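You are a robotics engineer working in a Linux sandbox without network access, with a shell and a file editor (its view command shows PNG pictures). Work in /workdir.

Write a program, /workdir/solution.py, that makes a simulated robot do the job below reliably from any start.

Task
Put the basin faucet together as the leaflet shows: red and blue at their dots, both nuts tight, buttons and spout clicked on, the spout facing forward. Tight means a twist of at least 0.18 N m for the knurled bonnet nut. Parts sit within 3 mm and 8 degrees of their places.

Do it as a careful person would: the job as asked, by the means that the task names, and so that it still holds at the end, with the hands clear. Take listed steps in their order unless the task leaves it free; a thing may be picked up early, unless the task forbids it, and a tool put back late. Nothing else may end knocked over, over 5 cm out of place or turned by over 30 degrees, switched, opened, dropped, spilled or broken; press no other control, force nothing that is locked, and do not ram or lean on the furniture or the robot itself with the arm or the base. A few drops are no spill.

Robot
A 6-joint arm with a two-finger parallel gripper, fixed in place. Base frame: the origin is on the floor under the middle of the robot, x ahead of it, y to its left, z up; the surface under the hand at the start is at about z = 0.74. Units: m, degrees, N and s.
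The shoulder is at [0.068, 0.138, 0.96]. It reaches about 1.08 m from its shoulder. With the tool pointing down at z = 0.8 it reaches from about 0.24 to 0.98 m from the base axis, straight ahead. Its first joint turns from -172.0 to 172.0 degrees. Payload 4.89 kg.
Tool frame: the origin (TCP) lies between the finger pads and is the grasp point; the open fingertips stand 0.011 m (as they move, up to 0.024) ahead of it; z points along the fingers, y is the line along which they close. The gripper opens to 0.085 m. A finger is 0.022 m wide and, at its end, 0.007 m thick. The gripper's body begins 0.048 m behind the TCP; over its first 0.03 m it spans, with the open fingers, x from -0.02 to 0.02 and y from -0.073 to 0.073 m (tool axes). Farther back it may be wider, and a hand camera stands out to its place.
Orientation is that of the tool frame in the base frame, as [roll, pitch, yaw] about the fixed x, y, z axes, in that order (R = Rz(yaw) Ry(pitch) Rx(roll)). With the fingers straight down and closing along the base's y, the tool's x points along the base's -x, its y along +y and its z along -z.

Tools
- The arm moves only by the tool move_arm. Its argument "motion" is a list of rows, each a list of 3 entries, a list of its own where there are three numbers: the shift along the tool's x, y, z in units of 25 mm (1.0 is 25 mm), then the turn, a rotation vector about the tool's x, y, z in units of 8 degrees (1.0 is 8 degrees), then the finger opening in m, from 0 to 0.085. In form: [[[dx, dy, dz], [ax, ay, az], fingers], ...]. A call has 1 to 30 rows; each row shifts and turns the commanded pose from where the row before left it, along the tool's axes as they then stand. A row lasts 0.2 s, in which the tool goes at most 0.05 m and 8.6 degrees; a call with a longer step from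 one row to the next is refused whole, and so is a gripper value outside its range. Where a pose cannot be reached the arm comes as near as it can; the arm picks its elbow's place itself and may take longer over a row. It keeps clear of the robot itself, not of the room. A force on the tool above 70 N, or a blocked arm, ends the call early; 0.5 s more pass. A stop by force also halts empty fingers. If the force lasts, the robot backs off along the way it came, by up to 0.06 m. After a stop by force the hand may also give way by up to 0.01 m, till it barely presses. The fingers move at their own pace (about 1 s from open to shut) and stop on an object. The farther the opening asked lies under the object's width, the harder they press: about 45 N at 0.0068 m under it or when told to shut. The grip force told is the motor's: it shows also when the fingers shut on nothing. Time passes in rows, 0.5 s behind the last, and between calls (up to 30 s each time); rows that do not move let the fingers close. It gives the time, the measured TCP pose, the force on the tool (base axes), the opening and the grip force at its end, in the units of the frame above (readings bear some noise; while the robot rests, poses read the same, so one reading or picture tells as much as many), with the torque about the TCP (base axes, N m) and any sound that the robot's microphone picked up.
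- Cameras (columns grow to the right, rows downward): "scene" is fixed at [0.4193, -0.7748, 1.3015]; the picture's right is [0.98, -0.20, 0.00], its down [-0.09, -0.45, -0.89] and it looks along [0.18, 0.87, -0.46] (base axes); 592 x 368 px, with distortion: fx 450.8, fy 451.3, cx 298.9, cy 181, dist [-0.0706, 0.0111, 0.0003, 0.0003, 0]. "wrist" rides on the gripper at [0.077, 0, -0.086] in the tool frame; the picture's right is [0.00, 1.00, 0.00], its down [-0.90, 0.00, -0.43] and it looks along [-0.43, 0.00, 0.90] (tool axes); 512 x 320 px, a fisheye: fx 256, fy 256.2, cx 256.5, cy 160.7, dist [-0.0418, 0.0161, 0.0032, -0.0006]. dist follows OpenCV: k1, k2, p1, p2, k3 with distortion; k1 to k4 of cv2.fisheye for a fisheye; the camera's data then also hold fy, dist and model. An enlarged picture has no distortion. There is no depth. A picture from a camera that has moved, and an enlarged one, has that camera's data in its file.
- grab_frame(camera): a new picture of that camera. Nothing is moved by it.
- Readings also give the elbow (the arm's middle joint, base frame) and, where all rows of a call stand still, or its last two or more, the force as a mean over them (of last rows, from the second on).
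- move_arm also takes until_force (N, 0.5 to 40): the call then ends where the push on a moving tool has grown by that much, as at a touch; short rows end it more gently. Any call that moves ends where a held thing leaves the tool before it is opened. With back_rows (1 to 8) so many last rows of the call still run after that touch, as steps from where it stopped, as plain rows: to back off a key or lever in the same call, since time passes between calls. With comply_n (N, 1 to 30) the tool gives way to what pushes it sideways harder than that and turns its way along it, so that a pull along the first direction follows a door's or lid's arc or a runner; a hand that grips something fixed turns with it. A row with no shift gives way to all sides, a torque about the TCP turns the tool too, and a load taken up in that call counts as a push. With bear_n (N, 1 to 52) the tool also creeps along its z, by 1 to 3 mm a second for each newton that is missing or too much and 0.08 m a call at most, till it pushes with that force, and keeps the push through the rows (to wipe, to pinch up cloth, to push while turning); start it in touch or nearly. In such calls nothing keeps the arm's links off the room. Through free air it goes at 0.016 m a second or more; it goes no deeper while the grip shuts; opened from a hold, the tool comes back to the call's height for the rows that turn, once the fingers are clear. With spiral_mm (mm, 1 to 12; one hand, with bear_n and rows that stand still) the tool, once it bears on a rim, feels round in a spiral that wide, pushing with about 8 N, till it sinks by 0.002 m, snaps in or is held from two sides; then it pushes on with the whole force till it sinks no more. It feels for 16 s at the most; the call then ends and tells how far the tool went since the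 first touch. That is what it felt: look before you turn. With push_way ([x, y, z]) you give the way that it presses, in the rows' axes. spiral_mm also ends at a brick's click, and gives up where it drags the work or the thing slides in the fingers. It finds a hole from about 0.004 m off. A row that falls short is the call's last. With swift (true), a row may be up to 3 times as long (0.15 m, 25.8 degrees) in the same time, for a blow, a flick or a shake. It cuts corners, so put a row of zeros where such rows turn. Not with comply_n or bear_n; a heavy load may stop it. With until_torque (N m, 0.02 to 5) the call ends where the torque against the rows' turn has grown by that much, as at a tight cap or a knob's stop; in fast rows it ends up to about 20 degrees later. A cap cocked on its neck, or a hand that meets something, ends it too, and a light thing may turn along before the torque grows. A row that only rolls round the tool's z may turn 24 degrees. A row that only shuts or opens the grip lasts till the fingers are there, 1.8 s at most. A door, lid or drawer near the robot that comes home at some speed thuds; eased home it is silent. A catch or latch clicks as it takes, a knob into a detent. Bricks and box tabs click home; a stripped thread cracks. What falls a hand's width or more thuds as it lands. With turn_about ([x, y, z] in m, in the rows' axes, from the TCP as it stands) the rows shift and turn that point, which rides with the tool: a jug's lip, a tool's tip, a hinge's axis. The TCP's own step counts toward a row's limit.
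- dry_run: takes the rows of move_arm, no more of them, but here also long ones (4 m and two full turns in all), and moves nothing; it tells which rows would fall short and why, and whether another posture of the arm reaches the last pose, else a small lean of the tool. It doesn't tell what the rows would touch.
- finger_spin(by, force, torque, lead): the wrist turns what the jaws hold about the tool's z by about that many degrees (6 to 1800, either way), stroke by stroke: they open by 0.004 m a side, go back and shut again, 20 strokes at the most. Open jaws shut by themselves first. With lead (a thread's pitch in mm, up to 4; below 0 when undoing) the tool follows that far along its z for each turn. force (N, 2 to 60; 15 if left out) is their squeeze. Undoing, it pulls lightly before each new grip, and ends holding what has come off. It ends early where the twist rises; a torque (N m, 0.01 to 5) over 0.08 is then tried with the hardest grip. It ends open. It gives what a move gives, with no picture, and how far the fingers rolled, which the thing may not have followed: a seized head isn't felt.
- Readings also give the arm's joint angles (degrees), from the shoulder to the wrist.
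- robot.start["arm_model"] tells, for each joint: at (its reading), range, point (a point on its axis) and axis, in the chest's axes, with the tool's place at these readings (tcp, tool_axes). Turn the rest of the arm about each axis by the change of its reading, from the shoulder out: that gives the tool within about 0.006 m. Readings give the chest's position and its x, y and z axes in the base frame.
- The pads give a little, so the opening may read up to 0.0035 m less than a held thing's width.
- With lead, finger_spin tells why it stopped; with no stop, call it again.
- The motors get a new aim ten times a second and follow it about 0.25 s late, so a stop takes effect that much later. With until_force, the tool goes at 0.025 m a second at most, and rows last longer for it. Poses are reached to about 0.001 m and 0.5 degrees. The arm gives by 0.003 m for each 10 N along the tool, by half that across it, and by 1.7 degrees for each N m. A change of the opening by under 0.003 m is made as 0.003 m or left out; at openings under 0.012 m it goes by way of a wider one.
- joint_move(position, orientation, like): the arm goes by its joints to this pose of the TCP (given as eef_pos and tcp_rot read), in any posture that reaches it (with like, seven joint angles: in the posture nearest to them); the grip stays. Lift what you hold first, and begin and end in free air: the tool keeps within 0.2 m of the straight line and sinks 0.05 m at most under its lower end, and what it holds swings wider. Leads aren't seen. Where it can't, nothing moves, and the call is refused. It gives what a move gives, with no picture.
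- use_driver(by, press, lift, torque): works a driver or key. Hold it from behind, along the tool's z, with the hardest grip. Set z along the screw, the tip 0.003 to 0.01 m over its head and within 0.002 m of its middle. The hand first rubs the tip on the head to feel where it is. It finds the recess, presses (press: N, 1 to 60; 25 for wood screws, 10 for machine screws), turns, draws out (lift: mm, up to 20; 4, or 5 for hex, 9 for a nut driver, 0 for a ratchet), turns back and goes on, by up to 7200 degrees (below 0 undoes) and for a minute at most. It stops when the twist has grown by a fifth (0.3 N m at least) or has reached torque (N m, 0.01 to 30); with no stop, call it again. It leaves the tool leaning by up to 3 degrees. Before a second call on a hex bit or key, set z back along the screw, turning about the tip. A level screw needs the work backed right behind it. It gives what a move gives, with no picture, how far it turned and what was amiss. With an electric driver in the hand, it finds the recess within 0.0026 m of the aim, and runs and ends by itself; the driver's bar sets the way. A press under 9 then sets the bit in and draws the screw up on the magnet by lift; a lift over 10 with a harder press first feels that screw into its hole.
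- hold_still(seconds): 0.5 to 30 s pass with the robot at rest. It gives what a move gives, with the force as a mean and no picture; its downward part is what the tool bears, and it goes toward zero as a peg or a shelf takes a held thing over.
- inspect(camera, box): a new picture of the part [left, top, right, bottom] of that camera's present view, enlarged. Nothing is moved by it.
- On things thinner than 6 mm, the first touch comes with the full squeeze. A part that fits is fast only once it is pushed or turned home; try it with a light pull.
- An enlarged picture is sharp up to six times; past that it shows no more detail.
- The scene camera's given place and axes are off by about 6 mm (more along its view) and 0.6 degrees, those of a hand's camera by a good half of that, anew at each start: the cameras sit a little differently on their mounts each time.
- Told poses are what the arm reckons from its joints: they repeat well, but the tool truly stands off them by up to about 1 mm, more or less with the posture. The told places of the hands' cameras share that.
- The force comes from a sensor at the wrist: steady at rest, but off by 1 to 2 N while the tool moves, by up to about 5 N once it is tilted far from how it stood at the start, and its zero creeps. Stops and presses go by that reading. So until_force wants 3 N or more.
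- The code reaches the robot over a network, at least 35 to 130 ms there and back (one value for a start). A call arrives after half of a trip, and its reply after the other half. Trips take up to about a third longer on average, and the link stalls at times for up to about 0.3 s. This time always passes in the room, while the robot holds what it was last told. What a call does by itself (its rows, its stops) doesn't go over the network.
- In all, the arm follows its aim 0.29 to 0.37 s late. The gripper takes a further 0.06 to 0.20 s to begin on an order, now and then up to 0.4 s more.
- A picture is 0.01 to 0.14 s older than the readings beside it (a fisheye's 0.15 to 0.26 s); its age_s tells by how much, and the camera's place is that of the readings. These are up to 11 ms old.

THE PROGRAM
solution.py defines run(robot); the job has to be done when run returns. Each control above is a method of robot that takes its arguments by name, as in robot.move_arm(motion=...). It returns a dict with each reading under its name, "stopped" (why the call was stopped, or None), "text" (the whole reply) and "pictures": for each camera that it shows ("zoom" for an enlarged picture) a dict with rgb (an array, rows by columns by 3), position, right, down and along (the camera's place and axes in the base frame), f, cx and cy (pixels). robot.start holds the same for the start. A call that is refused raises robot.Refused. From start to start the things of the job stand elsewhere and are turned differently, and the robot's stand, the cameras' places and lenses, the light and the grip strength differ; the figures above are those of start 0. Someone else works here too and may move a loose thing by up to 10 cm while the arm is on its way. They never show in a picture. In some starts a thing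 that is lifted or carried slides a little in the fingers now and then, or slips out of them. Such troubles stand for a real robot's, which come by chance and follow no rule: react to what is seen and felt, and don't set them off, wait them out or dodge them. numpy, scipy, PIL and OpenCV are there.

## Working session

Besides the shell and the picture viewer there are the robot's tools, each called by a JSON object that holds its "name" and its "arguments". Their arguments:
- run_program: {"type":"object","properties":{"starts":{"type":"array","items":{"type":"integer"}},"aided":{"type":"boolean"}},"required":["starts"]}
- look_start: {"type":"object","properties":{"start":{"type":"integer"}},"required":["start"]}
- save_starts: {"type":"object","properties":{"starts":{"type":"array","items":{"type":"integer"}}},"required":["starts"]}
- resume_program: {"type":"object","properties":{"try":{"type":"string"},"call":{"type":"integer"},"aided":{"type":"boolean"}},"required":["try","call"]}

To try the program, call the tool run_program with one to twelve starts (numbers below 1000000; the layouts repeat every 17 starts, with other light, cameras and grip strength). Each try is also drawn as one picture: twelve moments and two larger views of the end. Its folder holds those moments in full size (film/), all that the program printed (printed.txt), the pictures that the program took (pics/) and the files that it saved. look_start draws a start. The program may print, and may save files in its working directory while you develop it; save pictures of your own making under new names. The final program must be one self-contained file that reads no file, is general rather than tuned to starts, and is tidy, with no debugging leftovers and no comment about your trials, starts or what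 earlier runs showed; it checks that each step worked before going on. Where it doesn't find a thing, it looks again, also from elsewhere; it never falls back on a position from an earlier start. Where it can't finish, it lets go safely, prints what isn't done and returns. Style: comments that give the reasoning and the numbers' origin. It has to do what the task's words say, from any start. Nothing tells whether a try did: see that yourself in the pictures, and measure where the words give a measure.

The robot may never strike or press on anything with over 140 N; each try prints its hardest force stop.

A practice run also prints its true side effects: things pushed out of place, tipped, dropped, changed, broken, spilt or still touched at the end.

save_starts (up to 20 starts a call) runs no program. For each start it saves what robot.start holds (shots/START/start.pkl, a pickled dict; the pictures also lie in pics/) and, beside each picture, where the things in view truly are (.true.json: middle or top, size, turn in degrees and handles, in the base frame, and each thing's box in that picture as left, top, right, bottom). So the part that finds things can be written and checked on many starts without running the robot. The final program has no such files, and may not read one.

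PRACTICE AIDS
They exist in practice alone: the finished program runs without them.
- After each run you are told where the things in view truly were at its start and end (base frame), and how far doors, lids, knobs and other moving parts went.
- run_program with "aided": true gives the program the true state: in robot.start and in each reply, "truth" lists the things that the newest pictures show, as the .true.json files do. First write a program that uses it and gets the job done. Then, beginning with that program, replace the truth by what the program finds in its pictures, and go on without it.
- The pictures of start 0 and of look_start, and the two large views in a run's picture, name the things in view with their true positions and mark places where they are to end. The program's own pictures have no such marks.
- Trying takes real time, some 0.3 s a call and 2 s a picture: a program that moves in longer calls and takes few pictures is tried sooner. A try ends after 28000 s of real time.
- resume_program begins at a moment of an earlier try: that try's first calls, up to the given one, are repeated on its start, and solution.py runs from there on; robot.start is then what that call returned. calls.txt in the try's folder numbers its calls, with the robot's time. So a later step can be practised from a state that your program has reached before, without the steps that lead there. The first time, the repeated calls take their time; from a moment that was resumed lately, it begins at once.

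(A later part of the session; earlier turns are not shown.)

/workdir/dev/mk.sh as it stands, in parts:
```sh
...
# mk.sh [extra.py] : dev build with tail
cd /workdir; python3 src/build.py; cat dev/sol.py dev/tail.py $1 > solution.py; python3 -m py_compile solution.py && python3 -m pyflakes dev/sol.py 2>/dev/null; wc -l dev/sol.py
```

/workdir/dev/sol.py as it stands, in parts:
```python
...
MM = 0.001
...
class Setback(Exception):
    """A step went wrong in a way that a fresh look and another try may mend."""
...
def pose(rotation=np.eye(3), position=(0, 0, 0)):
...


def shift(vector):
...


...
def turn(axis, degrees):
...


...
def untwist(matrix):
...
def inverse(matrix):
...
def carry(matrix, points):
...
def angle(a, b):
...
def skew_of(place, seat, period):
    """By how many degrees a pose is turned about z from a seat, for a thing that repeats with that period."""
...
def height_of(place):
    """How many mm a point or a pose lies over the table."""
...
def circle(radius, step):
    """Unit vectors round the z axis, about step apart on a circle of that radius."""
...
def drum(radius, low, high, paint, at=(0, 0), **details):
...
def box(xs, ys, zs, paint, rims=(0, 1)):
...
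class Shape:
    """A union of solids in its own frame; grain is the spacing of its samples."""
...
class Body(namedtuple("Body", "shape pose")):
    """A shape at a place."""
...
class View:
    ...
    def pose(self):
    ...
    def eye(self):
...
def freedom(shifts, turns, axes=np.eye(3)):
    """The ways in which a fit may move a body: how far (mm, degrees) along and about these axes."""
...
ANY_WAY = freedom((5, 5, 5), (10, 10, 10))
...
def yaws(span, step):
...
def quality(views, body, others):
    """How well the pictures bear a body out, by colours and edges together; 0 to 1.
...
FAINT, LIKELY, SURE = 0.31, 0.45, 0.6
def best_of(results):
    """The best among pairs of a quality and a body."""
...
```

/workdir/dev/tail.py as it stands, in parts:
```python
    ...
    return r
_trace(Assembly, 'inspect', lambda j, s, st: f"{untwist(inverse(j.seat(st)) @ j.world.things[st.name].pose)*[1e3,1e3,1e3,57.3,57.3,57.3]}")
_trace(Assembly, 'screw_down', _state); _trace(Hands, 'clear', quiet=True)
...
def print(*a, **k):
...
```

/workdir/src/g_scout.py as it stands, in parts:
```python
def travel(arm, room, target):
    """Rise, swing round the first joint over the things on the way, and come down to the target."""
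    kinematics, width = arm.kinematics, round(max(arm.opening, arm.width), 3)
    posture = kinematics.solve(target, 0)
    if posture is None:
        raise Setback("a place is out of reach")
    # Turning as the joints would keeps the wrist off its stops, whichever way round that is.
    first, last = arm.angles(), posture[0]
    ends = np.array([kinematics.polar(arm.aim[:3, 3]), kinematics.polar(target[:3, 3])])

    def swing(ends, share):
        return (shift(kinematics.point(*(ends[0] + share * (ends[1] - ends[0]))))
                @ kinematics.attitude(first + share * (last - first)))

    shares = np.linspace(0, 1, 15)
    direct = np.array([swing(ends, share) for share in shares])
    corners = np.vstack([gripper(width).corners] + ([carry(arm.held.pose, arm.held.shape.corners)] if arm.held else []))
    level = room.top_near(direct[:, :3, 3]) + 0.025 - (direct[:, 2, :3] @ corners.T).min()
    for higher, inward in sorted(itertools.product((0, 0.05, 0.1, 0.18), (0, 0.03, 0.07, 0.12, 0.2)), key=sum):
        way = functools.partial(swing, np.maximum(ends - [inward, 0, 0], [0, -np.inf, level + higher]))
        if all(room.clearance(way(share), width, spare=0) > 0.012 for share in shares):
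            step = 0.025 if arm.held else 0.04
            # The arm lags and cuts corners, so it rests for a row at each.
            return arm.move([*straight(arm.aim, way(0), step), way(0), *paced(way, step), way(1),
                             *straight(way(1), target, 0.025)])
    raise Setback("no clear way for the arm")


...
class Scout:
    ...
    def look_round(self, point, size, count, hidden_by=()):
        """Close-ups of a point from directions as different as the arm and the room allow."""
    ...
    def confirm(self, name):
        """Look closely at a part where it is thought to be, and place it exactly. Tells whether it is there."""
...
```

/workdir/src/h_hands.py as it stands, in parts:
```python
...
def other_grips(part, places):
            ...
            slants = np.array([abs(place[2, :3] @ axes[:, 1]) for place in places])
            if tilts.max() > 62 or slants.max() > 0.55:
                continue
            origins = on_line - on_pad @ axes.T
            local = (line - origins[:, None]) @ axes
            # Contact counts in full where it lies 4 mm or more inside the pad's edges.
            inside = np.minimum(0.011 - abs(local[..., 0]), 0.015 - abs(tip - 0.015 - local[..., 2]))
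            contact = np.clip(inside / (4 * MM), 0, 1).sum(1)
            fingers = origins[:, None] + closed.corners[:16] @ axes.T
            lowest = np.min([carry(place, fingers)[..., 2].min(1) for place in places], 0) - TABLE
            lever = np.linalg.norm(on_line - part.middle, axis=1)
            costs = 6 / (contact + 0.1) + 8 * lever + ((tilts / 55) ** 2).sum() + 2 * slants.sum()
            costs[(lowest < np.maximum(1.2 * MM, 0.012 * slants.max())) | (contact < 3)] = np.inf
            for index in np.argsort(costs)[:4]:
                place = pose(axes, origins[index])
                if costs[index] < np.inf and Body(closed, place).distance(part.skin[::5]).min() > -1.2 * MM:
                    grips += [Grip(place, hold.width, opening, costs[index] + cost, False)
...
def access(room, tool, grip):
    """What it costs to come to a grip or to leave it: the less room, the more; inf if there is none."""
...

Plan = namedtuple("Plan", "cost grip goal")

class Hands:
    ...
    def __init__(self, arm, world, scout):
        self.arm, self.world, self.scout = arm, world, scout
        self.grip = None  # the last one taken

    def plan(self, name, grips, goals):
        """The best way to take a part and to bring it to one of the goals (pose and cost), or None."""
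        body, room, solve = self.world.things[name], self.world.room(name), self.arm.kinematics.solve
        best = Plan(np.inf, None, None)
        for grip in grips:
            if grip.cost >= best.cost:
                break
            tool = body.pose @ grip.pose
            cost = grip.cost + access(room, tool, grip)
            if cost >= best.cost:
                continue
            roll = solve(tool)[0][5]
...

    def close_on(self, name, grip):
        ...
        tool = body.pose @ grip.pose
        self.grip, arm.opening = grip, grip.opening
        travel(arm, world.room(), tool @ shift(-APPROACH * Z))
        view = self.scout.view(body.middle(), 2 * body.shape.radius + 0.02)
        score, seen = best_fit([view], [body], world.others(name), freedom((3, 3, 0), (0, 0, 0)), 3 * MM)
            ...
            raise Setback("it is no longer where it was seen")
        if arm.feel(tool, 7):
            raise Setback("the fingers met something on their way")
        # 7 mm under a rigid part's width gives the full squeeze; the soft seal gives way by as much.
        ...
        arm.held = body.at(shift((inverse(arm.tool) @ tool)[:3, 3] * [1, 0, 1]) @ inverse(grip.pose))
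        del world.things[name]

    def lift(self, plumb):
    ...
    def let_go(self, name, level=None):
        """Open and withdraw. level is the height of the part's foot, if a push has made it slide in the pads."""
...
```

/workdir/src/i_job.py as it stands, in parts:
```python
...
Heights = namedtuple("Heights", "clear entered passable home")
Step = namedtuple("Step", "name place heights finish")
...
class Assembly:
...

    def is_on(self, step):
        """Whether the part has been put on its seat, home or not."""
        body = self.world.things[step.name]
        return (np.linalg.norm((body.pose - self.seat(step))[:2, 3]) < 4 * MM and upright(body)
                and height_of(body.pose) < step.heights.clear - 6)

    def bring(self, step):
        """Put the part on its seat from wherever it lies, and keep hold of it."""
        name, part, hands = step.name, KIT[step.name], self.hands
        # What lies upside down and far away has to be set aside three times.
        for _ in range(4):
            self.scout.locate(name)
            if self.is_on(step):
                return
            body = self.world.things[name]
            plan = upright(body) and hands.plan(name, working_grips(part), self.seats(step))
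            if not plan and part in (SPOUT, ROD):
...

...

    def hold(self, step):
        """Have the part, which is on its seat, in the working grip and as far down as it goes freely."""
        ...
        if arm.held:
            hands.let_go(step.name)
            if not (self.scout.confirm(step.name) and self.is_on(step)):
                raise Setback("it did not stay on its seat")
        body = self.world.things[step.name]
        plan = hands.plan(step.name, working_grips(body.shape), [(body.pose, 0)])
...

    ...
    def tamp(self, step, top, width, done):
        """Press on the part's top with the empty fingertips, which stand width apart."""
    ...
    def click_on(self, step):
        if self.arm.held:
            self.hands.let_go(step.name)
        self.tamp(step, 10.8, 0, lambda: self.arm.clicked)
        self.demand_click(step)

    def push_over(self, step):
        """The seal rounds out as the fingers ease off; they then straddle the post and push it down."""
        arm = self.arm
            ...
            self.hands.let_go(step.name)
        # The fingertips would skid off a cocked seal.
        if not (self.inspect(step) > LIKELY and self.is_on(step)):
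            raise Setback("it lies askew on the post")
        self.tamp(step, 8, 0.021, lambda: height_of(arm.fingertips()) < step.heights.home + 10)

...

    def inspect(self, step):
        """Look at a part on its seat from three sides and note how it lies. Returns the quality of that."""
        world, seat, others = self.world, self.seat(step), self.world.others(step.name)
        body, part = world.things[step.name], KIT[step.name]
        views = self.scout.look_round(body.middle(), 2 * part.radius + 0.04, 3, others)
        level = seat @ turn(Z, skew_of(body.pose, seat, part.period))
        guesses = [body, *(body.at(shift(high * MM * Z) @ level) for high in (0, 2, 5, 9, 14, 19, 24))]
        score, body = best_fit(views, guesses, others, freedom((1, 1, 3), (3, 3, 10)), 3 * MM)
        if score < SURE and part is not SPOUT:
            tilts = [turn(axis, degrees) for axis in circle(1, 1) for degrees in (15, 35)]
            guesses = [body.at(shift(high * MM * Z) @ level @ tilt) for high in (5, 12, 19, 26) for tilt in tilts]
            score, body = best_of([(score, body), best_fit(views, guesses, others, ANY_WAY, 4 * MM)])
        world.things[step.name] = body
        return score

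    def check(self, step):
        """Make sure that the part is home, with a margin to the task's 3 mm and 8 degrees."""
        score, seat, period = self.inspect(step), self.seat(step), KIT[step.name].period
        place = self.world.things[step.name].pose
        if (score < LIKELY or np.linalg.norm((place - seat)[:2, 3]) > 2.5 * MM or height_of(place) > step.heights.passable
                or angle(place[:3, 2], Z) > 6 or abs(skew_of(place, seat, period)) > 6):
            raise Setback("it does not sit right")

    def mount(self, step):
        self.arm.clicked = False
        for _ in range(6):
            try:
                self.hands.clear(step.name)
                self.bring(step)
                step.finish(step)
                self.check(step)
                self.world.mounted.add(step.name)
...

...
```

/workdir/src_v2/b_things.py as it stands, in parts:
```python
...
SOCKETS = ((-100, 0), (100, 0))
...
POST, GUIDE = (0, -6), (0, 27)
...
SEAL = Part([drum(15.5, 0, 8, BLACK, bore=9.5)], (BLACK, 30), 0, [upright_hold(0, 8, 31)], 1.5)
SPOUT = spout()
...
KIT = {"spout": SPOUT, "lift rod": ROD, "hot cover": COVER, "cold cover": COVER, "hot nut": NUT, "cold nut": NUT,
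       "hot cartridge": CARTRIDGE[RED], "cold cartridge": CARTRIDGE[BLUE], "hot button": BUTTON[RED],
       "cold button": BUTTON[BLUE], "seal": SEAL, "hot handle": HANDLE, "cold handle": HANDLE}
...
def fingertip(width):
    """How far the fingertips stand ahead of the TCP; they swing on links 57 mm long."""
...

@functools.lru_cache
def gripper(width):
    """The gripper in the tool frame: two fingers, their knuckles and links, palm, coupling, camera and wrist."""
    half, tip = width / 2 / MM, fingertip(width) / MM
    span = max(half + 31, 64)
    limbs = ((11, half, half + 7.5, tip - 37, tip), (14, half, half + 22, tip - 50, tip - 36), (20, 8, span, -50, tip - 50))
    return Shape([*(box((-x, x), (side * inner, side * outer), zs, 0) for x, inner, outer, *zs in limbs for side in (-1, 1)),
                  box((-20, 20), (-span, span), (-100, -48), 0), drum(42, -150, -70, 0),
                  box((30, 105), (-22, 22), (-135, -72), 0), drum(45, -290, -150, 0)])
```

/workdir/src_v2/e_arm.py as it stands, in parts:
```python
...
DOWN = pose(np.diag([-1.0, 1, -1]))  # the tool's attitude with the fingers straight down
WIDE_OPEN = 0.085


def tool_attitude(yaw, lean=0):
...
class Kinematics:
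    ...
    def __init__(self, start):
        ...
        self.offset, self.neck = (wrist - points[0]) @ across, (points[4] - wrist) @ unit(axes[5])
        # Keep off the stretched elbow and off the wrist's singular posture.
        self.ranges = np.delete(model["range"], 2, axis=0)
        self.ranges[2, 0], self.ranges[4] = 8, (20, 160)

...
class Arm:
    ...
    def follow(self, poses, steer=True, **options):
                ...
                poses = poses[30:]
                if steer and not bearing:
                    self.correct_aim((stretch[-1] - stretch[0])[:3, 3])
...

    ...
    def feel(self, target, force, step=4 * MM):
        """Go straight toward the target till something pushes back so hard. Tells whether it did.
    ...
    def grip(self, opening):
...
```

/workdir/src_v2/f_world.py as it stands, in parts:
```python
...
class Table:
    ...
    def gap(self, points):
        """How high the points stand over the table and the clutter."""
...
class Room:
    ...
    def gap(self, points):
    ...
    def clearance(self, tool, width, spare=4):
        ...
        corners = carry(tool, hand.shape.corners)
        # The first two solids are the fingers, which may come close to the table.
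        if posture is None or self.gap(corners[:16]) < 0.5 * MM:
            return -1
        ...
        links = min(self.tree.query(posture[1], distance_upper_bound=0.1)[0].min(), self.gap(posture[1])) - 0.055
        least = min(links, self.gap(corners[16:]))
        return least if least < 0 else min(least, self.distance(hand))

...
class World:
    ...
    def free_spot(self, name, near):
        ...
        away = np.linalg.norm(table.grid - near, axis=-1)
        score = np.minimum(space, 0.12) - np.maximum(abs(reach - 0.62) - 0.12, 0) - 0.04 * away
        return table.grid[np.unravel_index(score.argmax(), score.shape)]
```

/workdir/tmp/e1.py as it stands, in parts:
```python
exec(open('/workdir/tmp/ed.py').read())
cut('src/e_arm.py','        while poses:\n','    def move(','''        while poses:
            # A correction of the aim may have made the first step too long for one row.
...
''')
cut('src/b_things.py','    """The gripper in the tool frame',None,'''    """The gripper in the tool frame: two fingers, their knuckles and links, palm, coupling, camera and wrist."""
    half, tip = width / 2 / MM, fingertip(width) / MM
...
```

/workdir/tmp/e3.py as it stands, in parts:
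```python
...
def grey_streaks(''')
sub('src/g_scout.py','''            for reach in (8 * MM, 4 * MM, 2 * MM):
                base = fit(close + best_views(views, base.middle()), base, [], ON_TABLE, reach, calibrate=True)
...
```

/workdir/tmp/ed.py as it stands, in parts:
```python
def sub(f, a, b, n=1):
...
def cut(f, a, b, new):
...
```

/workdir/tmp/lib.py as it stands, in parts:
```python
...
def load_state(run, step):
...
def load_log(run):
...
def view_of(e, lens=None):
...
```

```bash
cd /workdir && python3 - <<'E'
exec(open('/workdir/tmp/ed.py').read())
# hand model
cut('src/b_things.py','@functools.lru_cache\ndef gripper',None,'''@functools.lru_cache
def gripper(width):
    """The gripper in the tool frame: two wedge-shaped fingers, knuckles, links, palm, coupling, camera and wrist."""
    half, tip = width / 2 / MM, fingertip(width) / MM
    span = max(half + 31, 64)
    limbs = [(x, half, half + thickness, tip - 37, tip - back)
             for x, thickness, back in ((11, 7.5, 0), (7.5, 15, 3), (9, 20, 10), (11, 25, 22))]
    limbs += [(14, half, half + 30, tip - 50, tip - 36), (20, 8, span, -50, tip - 50)]
    return Shape([*(box((-x, x), (side * inner, side * outer), zs, 0) for x, inner, outer, *zs in limbs for side in (-1, 1)),
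                  box((-20, 20), (-span, span), (-100, -48), 0), drum(42, -150, -70, 0),
                  box((30, 105), (-22, 22), (-135, -72), 0), drum(45, -290, -150, 0)])


FINGER_CORNERS = 64  # so many of the gripper's corners, the first, belong to its fingers
''')
sub('src/f_world.py','''        # The first two solids are the fingers, which may come close to the table.
        if posture is None or self.gap(corners[:16]) < 0.5 * MM:''','''        # The fingers alone may come close to the table.
        if posture is None or self.gap(corners[:FINGER_CORNERS]) < 0.5 * MM:''')
sub('src/f_world.py','corners[16:]','corners[FINGER_CORNERS:]')
sub('src/h_hands.py','closed.corners[:16]','closed.corners[:FINGER_CORNERS]')
# robot's own body
sub('src/e_arm.py','''        # Keep off the stretched elbow and off the wrist's singular posture.
        self.ranges = np.delete(model["range"], 2, axis=0)
        self.ranges[2, 0], self.ranges[4] = 8, (20, 160)''','''        # Leaning back or folded tight, the arm would meet the robot's body; stretched, it is singular.
        self.ranges = np.delete(model["range"], 2, axis=0)
        self.ranges[1, 0], self.ranges[2], self.ranges[4] = -9, (8, 152), (20, 160)''')
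sub('src/e_arm.py','if steer and not bearing:','if steer and not bearing and "out of reach" not in reply["text"]:')
sub('src/g_scout.py','''        way = functools.partial(swing, np.maximum(ends - [inward, 0, 0], [0, -np.inf, level + higher]))
''','''        # The arm is freest in the middle of its reach.
        aloft = ends + np.clip(MID_REACH - ends[:, :1], -inward, inward) * X
        way = functools.partial(swing, np.maximum(aloft, [0, -np.inf, level + higher]))
''')
sub('src/e_arm.py','WIDE_OPEN = 0.085\n','WIDE_OPEN = 0.085\nMID_REACH = 0.62  # half way between the nearest and the farthest that the arm reaches on the table\n')
sub('src/f_world.py','abs(reach - 0.62)','abs(reach - MID_REACH)')
# shun failed grips
sub('src/h_hands.py','''        self.grip = None  # the last one taken
''','''        self.grip = None  # the last one taken
        self.failed = []  # the tool's poses at grips that came to nothing
''')
sub('src/h_hands.py','''            cost = grip.cost + access(room, tool, grip)
''','''            cost = grip.cost + access(room, tool, grip) + sum(likeness(tool, failed) for failed in self.failed)
''')
sub('src/h_hands.py','''Plan = namedtuple(''','''def likeness(tool, other):
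    """1 for two poses in which the fingers stand alike, fading over 20 mm or 20 degrees."""
    apart = abs(inverse(tool) @ other) - np.eye(4)
    return np.exp(-((apart / [0.5, 0.5, 0.5, 0.02]) ** 2).sum())


Plan = namedtuple(''')
sub('src/h_hands.py','''        self.grip, arm.opening = grip, grip.opening
        travel(''','''        self.grip, arm.opening = grip, grip.opening
        self.failed.append(tool)
        travel(''')
sub('src/h_hands.py','''        if arm.feel(tool, 7):
''','''        if arm.feel(tool, 7) or np.linalg.norm((arm.tool - tool)[:3, 3]) > 3 * MM:
''')
sub('src/h_hands.py','''        del world.things[name]
''','''        del world.things[name], self.failed[-1]
''')
f='src/i_job.py'
cut(f,'    def is_on(','    def bring(','''    def is_on(self, step):
        """Whether the part has been put on its seat, home or not."""
        body = self.world.things[step.name]
        # The fingertips would skid off a seal that is at all askew.
        aside, tilt = (1.8, 8) if body.shape is SEAL else (6, 12)
        return (np.linalg.norm((body.pose - self.seat(step))[:2, 3]) < aside * MM and angle(body.pose[:3, 2], Z) < tilt
                and height_of(body.pose) < step.heights.clear - 6)

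    def locate(self, step):
        """Make sure where the part is. If it was last at its seat, it is sought on that first."""
        world, name = self.world, step.name
        last = world.things[name].pose[:3, 3] if name in world.things else world.last_seen.get(name, np.zeros(3))
        if not (np.linalg.norm((last - self.seat(step)[:3, 3])[:2]) < 0.03 and self.inspect(step)):
            self.scout.locate(name)

''')
sub(f,'            self.scout.locate(name)\n            if self.is_on','            self.locate(step)\n            if self.is_on')
sub(f,'if not (self.scout.confirm(step.name) and self.is_on(step)):','if not (self.inspect(step) and self.is_on(step)):')
sub(f,'''        # The fingertips would skid off a cocked seal.
        if not (self.inspect(step) > LIKELY and self.is_on(step)):
            raise Setback("it lies askew on the post")
''','')
cut(f,'''        """The seal rounds out''','        self.tamp(step, 8','''        """As the fingers ease off, the seal rounds out and centres itself; they then straddle the post."""
        arm = self.arm
        if arm.held:
            seal, arm.held = arm.held, None
            arm.grip(0.029)
            arm.feel(shift(-3 * MM * Z) @ arm.aim, 4, 1 * MM)
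            arm.held = seal
            self.release(step)
''')
sub(f,'''            hands.let_go(step.name)
            if not (self.inspect(step) and self.is_on(step)):
                raise Setback("it did not stay on its seat")
''','''            self.release(step)
''')
sub(f,'    def hold(self, step):','''    def release(self, step):
        self.hands.let_go(step.name)
        if not (self.inspect(step) and self.is_on(step)):
            raise Setback("it did not stay on its seat")

    def hold(self, step):''')
sub(f,'''        if self.arm.held:
            self.hands.let_go(step.name)
        self.tamp(step, 10.8''','''        if self.arm.held:
            self.release(step)
        self.tamp(step, 10.8''')
cut(f,'    def inspect(','    def mount(','''    def inspect(self, step):
        """Look at the part's seat from several sides. Tells whether it is there, and if so notes how it lies."""
        world, seat, part = self.world, self.seat(step), KIT[step.name]
        others = world.others(step.name)
        views = self.scout.look_round(carry(seat, part.middle) + 0.01 * Z, 2 * part.radius + 0.04,
                                      5 if part is SPOUT else 3, others)
        heights = (0, 5) if part is SPOUT else (0, 2, 5, 9, 14, 19, 24)
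        guesses = [Body(part, shift(high * MM * Z) @ seat @ yaw) for high in heights for yaw in yaws(part.period or 1, 7.5)]
        guesses.sort(key=lambda guess: -quality(views, guess, others))
        found = best_fit(views, guesses[:8], others, freedom((1, 1, 3), (3, 3, 10)), (8 if part is SPOUT else 3) * MM)
        if part is SPOUT:
            found = best_fit(views, [found[1]], others, ANY_WAY, 4 * MM)
        elif part is SEAL or found[0] < SURE:
            level = seat @ turn(Z, skew_of(found[1].pose, seat, part.period))
            tilts = [turn(axis, degrees) for axis in circle(1, 1) for degrees in (15, 35)]
            guesses = [Body(part, shift(high * MM * Z) @ level @ tilt) for high in (5, 12, 19, 26) for tilt in tilts]
            found = best_of([found, best_fit(views, guesses, others, ANY_WAY, 4 * MM)])
        if found[0] > LIKELY:
            world.things[step.name] = found[1]
        return found[0] > LIKELY

    def check(self, step):
        """Make sure that the part is home, with a margin to the task's 3 mm and 8 degrees."""
        if not self.inspect(step):
            raise Setback("it is not on its seat")
        place, seat = self.world.things[step.name].pose, self.seat(step)
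        if (np.linalg.norm((place - seat)[:2, 3]) > 2.5 * MM or height_of(place) > step.heights.passable
                or angle(place[:3, 2], Z) > 6 or abs(skew_of(place, seat, KIT[step.name].period)) > 6):
            raise Setback("it does not sit right")

''')
sub('dev/tail.py','j.world.things[st.name].pose)*[1e3,1e3,1e3,57.3,57.3,57.3]}")','j.world.things[st.name].pose)*[1e3,1e3,1e3,57.3,57.3,57.3] if st.name in j.world.things else None}")')
E
cat > tmp/t2.py <<'E'
exec(open('/workdir/tmp/lib.py').read())
import time
_bf=best_fit
def best_fit(*a):
    r=_bf(*a); print('     ',round(r[0],2),end=''); return r
def mkstep(j,name):
    H={'cartridge':Heights(66, 48, 37.2, 35),'nut':Heights(104, 52.5, 45.8, 44.4),'cover':Heights(104, 32.5, 32, 30),'handle':Heights(104, 75.5, 74.5, 72.8),'button':Heights(106, 93, 92, 90),'seal':Heights(72, 62, 36.5, 34.5),'spout':Heights(72, 50, 45, 42.5),'rod':Heights(66, 38, 34.5, 32)}
    k=name.split()[-1]
    return Step(name,POST if k in('seal','spout') else GUIDE if k=='rod' else SOCKETS[name.startswith('cold')],H[k],None)
def test(run,name,idx,L):
    j=load_state(run,name); V=[view_of(L[i]) for i in idx]; j.scout.look_round=lambda *a:V; st=mkstep(j,name); t=time.time()
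    r=j.inspect(st); b=j.world.things[name]
    print('\n',run,name,r,j.is_on(st),untwist(inverse(j.seat(st))@b.pose)*[1e3,1e3,1e3,57.3,57.3,57.3],f"{time.time()-t:.0f}s",[ (t['centre'],t['tilt']) for k,v in L[idx[-1]]['truth'].items() if k.endswith(name.split()[-1]) for t in v][:2])
if __name__=='__main__':
    L=load_log('026_start31')
    for n,idx in (('spout',range(137,142)),('spout',range(159,164)),('spout',range(172,177)),('seal',range(115,118)),('seal',range(118,121))): test('026_start31',n,list(idx),L)
    for n in ('hot cartridge','hot handle','hot nut','hot cover','hot button'):
        idx=[i for i,e in enumerate(L) if e['ctx'] and e['ctx'][0]=='inspect:'+n][:3]; test('026_start31',n,idx,L)
E
python3 tmp/t2.py; dev/tr 026_start39 spout | grep -v "fit refit\|find_spout" | head -70
```

```text
      0.78      0.77
 026_start31 spout True True [ -0.62  -0.05   2.81   2.23   6.16 -13.75] 15s [([0.597, 0.283, 0.832], 7), ([0.595, 0.296, 0.864], 1)]
      0.77      0.77
 026_start31 spout True True [-0.56  0.16  2.87  3.38  5.56 -4.12] 18s [([0.603, 0.278, 0.832], 7), ([0.596, 0.296, 0.864], 2)]
      0.78      0.78
 026_start31 spout True True [-0.45  0.14  3.83  2.94  6.23 -3.81] 18s [([0.603, 0.277, 0.833], 7), ([0.596, 0.296, 0.864], 2)]
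      0.68      0.77
 026_start31 seal True False [ 0.89 -0.37 21.29 13.29 23.64 -0.99] 5s [([0.636, 0.315, 0.8], 24), ([0.823, 0.054, 0.744], 0)]
      0.9      0.66
 026_start31 seal True True [ 0.41 -0.41 -1.11 -0.17 -0.54 -0.03] 5s [([0.638, 0.316, 0.779], 0), ([0.823, 0.054, 0.744], 0)]
      0.68
 026_start31 hot cartridge True True [-0.53 -0.46  0.61 -1.06  1.17  1.09] 5s [([0.563, 0.38, 0.806], 1), ([0.603, 0.422, 0.77], 0)]
      0.75
 026_start31 hot handle True True [ 0.95  0.89  0.64  0.26 -1.07 88.82] 9s [([0.59, 0.588, 0.748], 0), ([0.563, 0.38, 0.821], 0)]
      0.82
 026_start31 hot nut True True [-0.08 -0.21  0.46 -0.62  0.1  -0.03] 1s [([0.43, 0.396, 0.748], 0), ([0.562, 0.381, 0.793], 0)]
      0.76
 026_start31 hot cover True True [-0.38 -0.63  0.16 -0.12 -0.21 -0.01] 1s [([0.567, 0.186, 0.76], 0), ([0.562, 0.381, 0.79], 0)]
      0.88
 026_start31 hot button True True [ 0.24  0.57 -0.02 -0.01 -0.3   0.  ] 1s [([0.563, 0.38, 0.835], 0), ([0.394, 0.527, 0.746], 0)]
==== spout #468 cpu 154
1215.9 #486 p115 confirm:spout -> True <spout [677.91 434.95 20.22] up0.09 yaw61 err[-0.2 0.4 -0.5]>
1215.9 #486 p115 plan:spout -> Plan(3.85 w0.031 other [ 3.57 13.31 56.46] z[-0.22 -0.84 -0.5 ]) 
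 fit close_on (0.779,<spout [677.61 434.5 20.22] up0.09 yaw61 err[-0.5 -0. -0.5]>)
1250.3 #490 p116 feel:7 -> False tip 9.5 F[0.2 1.6 1.2] w0.0311 g0.1 
1252.6 #491 p116 close_on:spout -> [41.96 -0. 40.47] axis[-49.62 0. -28.65] <spout [677.83 434.43 20.27] up0.10 yaw60 err[-0.3 -0.1 -0.4]>
1256.9 #492 p116 feel:14 -> False held@[-217.89 58.06 64.15] F[-0.3 1.7 -2.2] w0.0229 g42.0 
 fit check_held (0.278,<spout [693.14 230.13 121.21] up1.00 yaw-179 err[-0.8 0.1 -1. ]>)
 fit check_held (0.392,<spout [692.96 229.21 118.33] up0.97 yaw-179 err[-0.8 -0.2 -3.9]>)
1264.8 #495 p117 check_held: -> [52.56 -0.09 31.6 ] axis[-54.94 -0.01 -16.28] <spout [692.96 229.21 118.33] up0.97 yaw-179 err[-0.8 -0.2 -3.9]>
1270.2 #497 p117 feel:4,0.002 -> True held@[-0.82 -6.31 57.58] F[ 0.1 0. -2.4] w0.0229 g41.9 
1287.5 #498 p117 bear:10 -> held@[-0.87 -3.34 56.81] F[-3.2 -0.4 3.5] w0.0229 g42.2 
1289.8 #500 p117 feel:4,0.002 -> True held@[-0.79 -3.55 56.81] F[ 0. 0.5 -1.8] w0.0229 g42.0 
1307.2 #501 p117 bear:10 -> held@[-3.23 -4.15 56.12] F[ 1. -4.7 4.8] w0.0229 g41.1 
1309.3 #503 p117 feel:4,0.002 -> True held@[-4.46 -3. 56.23] F[ 1. -0.3 -1.2] w0.0229 g41.9 
1314.2 #504 p117 bear:12 -> held@[-3.96 -2.31 56.14] F[-1.4 -1.2 9.5] w0.0229 g41.7 
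1316.4 #506 p117 feel:4,0.002 -> True held@[-4.02 -2.33 56.19] F[-0.4 -0.3 -1.9] w0.0229 g42.3 
1333.7 #507 p117 bear:10 -> held@[-7.32 -2.04 55. ] F[ 0.3 -3.7 3. ] w0.0229 g41.8 
1335.7 #509 p117 feel:4,0.002 -> True held@[-6.88 -1.81 55. ] F[ 0.2 -0.3 -2.1] w0.0229 g42.1 
1340.8 #510 p117 bear:12 -> held@[-6.45 -1.44 54.54] F[-1.8 -1.6 10.5] w0.0229 g41.7 
1342.8 #512 p117 feel:4,0.002 -> True held@[-6.51 -1.54 54.58] F[ 1.7 1.1 -1.8] w0.0229 g41.7 
1360.2 #513 p117 bear:10 -> held@[-10.57 -1.46 54.43] F[-0.8 -3.1 5.1] w0.0229 g41.6 
1362.4 #515 p117 feel:4,0.002 -> True held@[-10.75 -0.79 54.33] F[ 0.4 -0.5 -0.9] w0.0229 g42.1 
The spout: it does not go on.
1367.6 #518 p117 feel:14 -> False held@[-10.95 -0.67 103.83] F[-0.1 -0.3 -4.6] w0.0229 g42.3 
1377.9 #520 p117 feel:4,0.002 -> True held@[ 36.83 -143.99 1.67] F[ 0.8 -0.6 -4.6] w0.0229 g41.7 
1383.0 #522 p117 feel:12 -> False tip 52.3 F[ 0.5 0.2 -4.7] w0.0317 g1.6 
 !! move_arm thud None
1414.2 #540 p123 confirm:spout -> True <spout [586.53 191.39 12.56] up-0.06 yaw-4 err[-0.7 -0.4 -0.6]>
1414.2 #540 p123 plan:spout -> Plan(2.66 w0.041 other [ 0. 13.38 54.88] z[-0. -0.71 -0.71]) 
 fit close_on (0.797,<spout [586.08 191.97 12.56] up-0.06 yaw-4 err[-1.2 0.2 -0.6]>)
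1446.0 #544 p124 feel:7 -> False tip 3.5 F[ 1.1 -0.6 -1.5] w0.0412 g0.2 
1448.1 #545 p124 close_on:spout -> [28.61 -0. 47.97] axis[-40.52 0. -40.52] <spout [586.18 191.48 12.61] up-0.05 yaw-4 err[-1.1 -0.3 -0.5]>
1451.7 #546 p124 feel:14 -> False held@[-163.55 -120.4 65.35] F[ 0.2 0. -3.8] w0.0229 g41.9 
 fit check_held (0.457,<spout [701.22 206.96 121.33] up1.00 yaw-149 err[-0.6 0.5 -0.9]>)
 fit check_held (0.508,<spout [701.54 206.59 121.4 ] up1.00 yaw-149 err[-0.3 0.1 -0.8]>)
1461.6 #550 p125 check_held: -> [28.91 -0.12 47.91] axis[-40.52 -0. -40.52] <spout [701.22 206.96 121.33] up1.00 yaw-149 err[-0.6 0.5 -0.9]>
1467.8 #552 p125 feel:4,0.002 -> True held@[-0.11 -5.19 44.51] F[-0.4 1. 0.3] w0.0229 g41.7 
1472.5 #554 p125 feel:12 -> False tip 111.4 F[-0.1 1.4 -0.5] w0.0412 g0.0 
1500.7 #572 p131 confirm:spout -> True <spout [696.13 205.38 89.16] up0.99 yaw-149 err[ 0.1 0.7 -0.2]>
1500.7 #572 p131 plan:spout -> Plan(0.01 w0.041 work [ 0. 0. 59.92] z[ 0. 0. -1.]) 
 fit close_on (0.782,<spout [696.3 205.37 89.16] up0.99 yaw-149 err[ 0.2 0.7 -0.2]>)
1513.7 #576 p132 feel:7 -> False tip 83.3 F[ 0. -0.6 0.6] w0.0409 g0.0 
1515.9 #577 p132 close_on:spout -> [-0.36 0. 60.41] axis[ 0. 0. -57.3] <spout [696.32 205.12 89.07] up0.99 yaw-150 err[ 0.2 0.5 -0.3]>
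1517.1 #578 p132 feel:4,0.002 -> True held@[ 0.23 -5.53 45.41] F[ 0.8 -0.1 0.9] w0.0229 g42.3 
1521.5 #580 p132 bear:12 -> held@[-0.09 -5.8 44.09] F[-2.8 -1.2 11.8] w0.0229 g42.0 
1524.2 #581 p132 bear:19 -> held@[-0.08 -5.9 43.99] F[-2.4 -1. 17.8] w0.0229 g41.9 
1527.0 #582 p132 bear:26 -> held@[-0. -5.84 43.89] F[-4.6 -1.3 25.6] w0.0229 g42.5 
 !! move_arm snap None
1529.7 #583 p132 bear:33 -> held@[-0.18 -5.77 42.99] F[-8.7 -2.1 32.7] w0.0229 g42.0 CLICKED 
1532.5 #584 p132 bear:40 -> held@[-0.25 -4.77 39.99] F[-7.7 -2.8 39.4] w0.0229 g42.0 CLICKED 
1538.5 #587 p132 feel:12 -> False tip 119.0 F[-0.1 -0.5 -0.4] w0.0412 g0.0 CLICKED 
 fit inspect (0.78,<spout [711.35 194.39 92.22] up1.00 yaw-129 err[-0.2 0.7 -0. ]>)
1552.2 #596 p135 inspect:spout -> 0.78 [ 0.46 -0.1 0.19 -0.07 -0.33 -0.42]
The spout is on.
==== lift rod #596 cpu 216
1562.6 #602 p137 confirm:lift rod -> True <rod [653.41 473.99 52.81] up1.00 yaw-41 err[-0.6 1. -0.2]>
1562.6 #602 p137 plan:lift rod -> Plan(0.19 w0.032 work [ 0. 0. 88.22] z[ 0. 0. -1.]) 
 fit close_on (0.872,<rod [652.97 473.41 52.81] up1.00 yaw-41 err[-1. 0.4 -0.2]>)
1571.8 #606 p138 feel:7 -> False tip 77.3 F[ 0.3 -0.5 0.5] w0.0324 g0.0 
1574.0 #607 p138 close_on:lift rod -> [-0.3 0. 88.6] axis[ 0. 0. -57.3] <rod [653.63 474.11 52.81] up1.00 yaw-41 err[-0.4 1.1 -0.2]>
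1577.3 #608 p138 feel:14 -> False held@[-217.52 129.31 61.3 ] F[-0.3 -0.4 0. ] w0.014 g30.7 
 fit check_held (0.765,<rod [762.36 257.12 106.85] up1.00 yaw-128 err[-0.6 0.1 -0.2]>)
 fit check_held (0.766,<rod [762.38 257.16 106.99] up1.00 yaw-128 err[-0.6 0.2 -0. ]>)
1583.8 #611 p139 check_held: -> [-0.31 0.08 88.5 ] axis[ 0. 0. -57.3] <rod [762.36 257.12 106.85] up1.00 yaw-128 err[-0.6 0.1 -0.2]>
1589.8 #613 p139 feel:4,0.002 -> True held@[ 0.6 27.32 32.3 ] F[ 0. -1.3 0.7] w0.014 g30.0 
1594.5 #615 p139 feel:12 -> False tip 147.5 F[ 0.3 -0.3 0.6] w0.0324 g0.0 
 fit inspect (0.842,<rod [761.46 256.64 72.71] up1.00 yaw-129 err[ 0.5 -0.4 -0.3]>)
1607.7 #624 p142 inspect:lift rod -> 0.842 [-1. 2.76 0.19 3.71 2.57 -0.53]
The lift rod: it does not sit right.
```

```bash
cd /workdir; ls; ls src dev tmp | head -100; wc -l src/*.py; ls runs | tail -20
```

```text
__pycache__
dev
pics
runs
shots
solution.py
src
src_v1
src_v2
start0
tmp
dev:
__pycache__
arm1.py
lib0.py
mk.sh
sol.py
tail.py
tr
vis0.py
x_open.py

src:
a_geometry.py
b_things.py
build.py
c_vision.py
d_search.py
e_arm.py
f_world.py
g_scout.py
h_hands.py
i_job.py

tmp:
a.py
b.py
c.py
c1.py
c2.py
cal7.npy
cal7.pkl
data.py
dims.py
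e1.py
e2.py
e3.py
e4.py
e5.py
ed.py
hough.py
lib.py
m.png
m1.png
m2.py
mont.py
o1.txt
o2.txt
s0.png
s1.png
s10.png
s11.png
s12.png
s2.png
s4.png
s5.png
s6.png
s7.png
s8.png
s9.png
sheet.py
sheet_scene0.png
sheet_scene1.png
sheet_wrist0.png
sheet_wrist1.png
spd.pkl
spd.py
t.py
t1.py
t10.py
t11.py
t12.py
t13.py
t2.py
t3.py
t4.py
t5.py
t6.py
t7.py
t8.py
t9.py
w0.pkl
w1.pkl
w10.pkl
w11.pkl
w12.pkl
w13.pkl
w14.pkl
w15.pkl
w16.pkl
w2.pkl
w3.pkl
w4.pkl
w5.pkl
w6.pkl
w7.pkl
w8.pkl
w9.pkl
  278 src/a_geometry.py
  135 src/b_things.py
    3 src/build.py
  229 src/c_vision.py
  246 src/d_search.py
  196 src/e_arm.py
   98 src/f_world.py
  211 src/g_scout.py
  238 src/h_hands.py
  284 src/i_job.py
 1918 total
024_start177
024_start178
025_start179
025_start180
025_start181
025_start182
025_start183
025_start184
025_start185
025_start186
026_start25
026_start29
026_start31
026_start39
027_start29
028_start29
029_start25
030_start25
031_start25
032_start25
```

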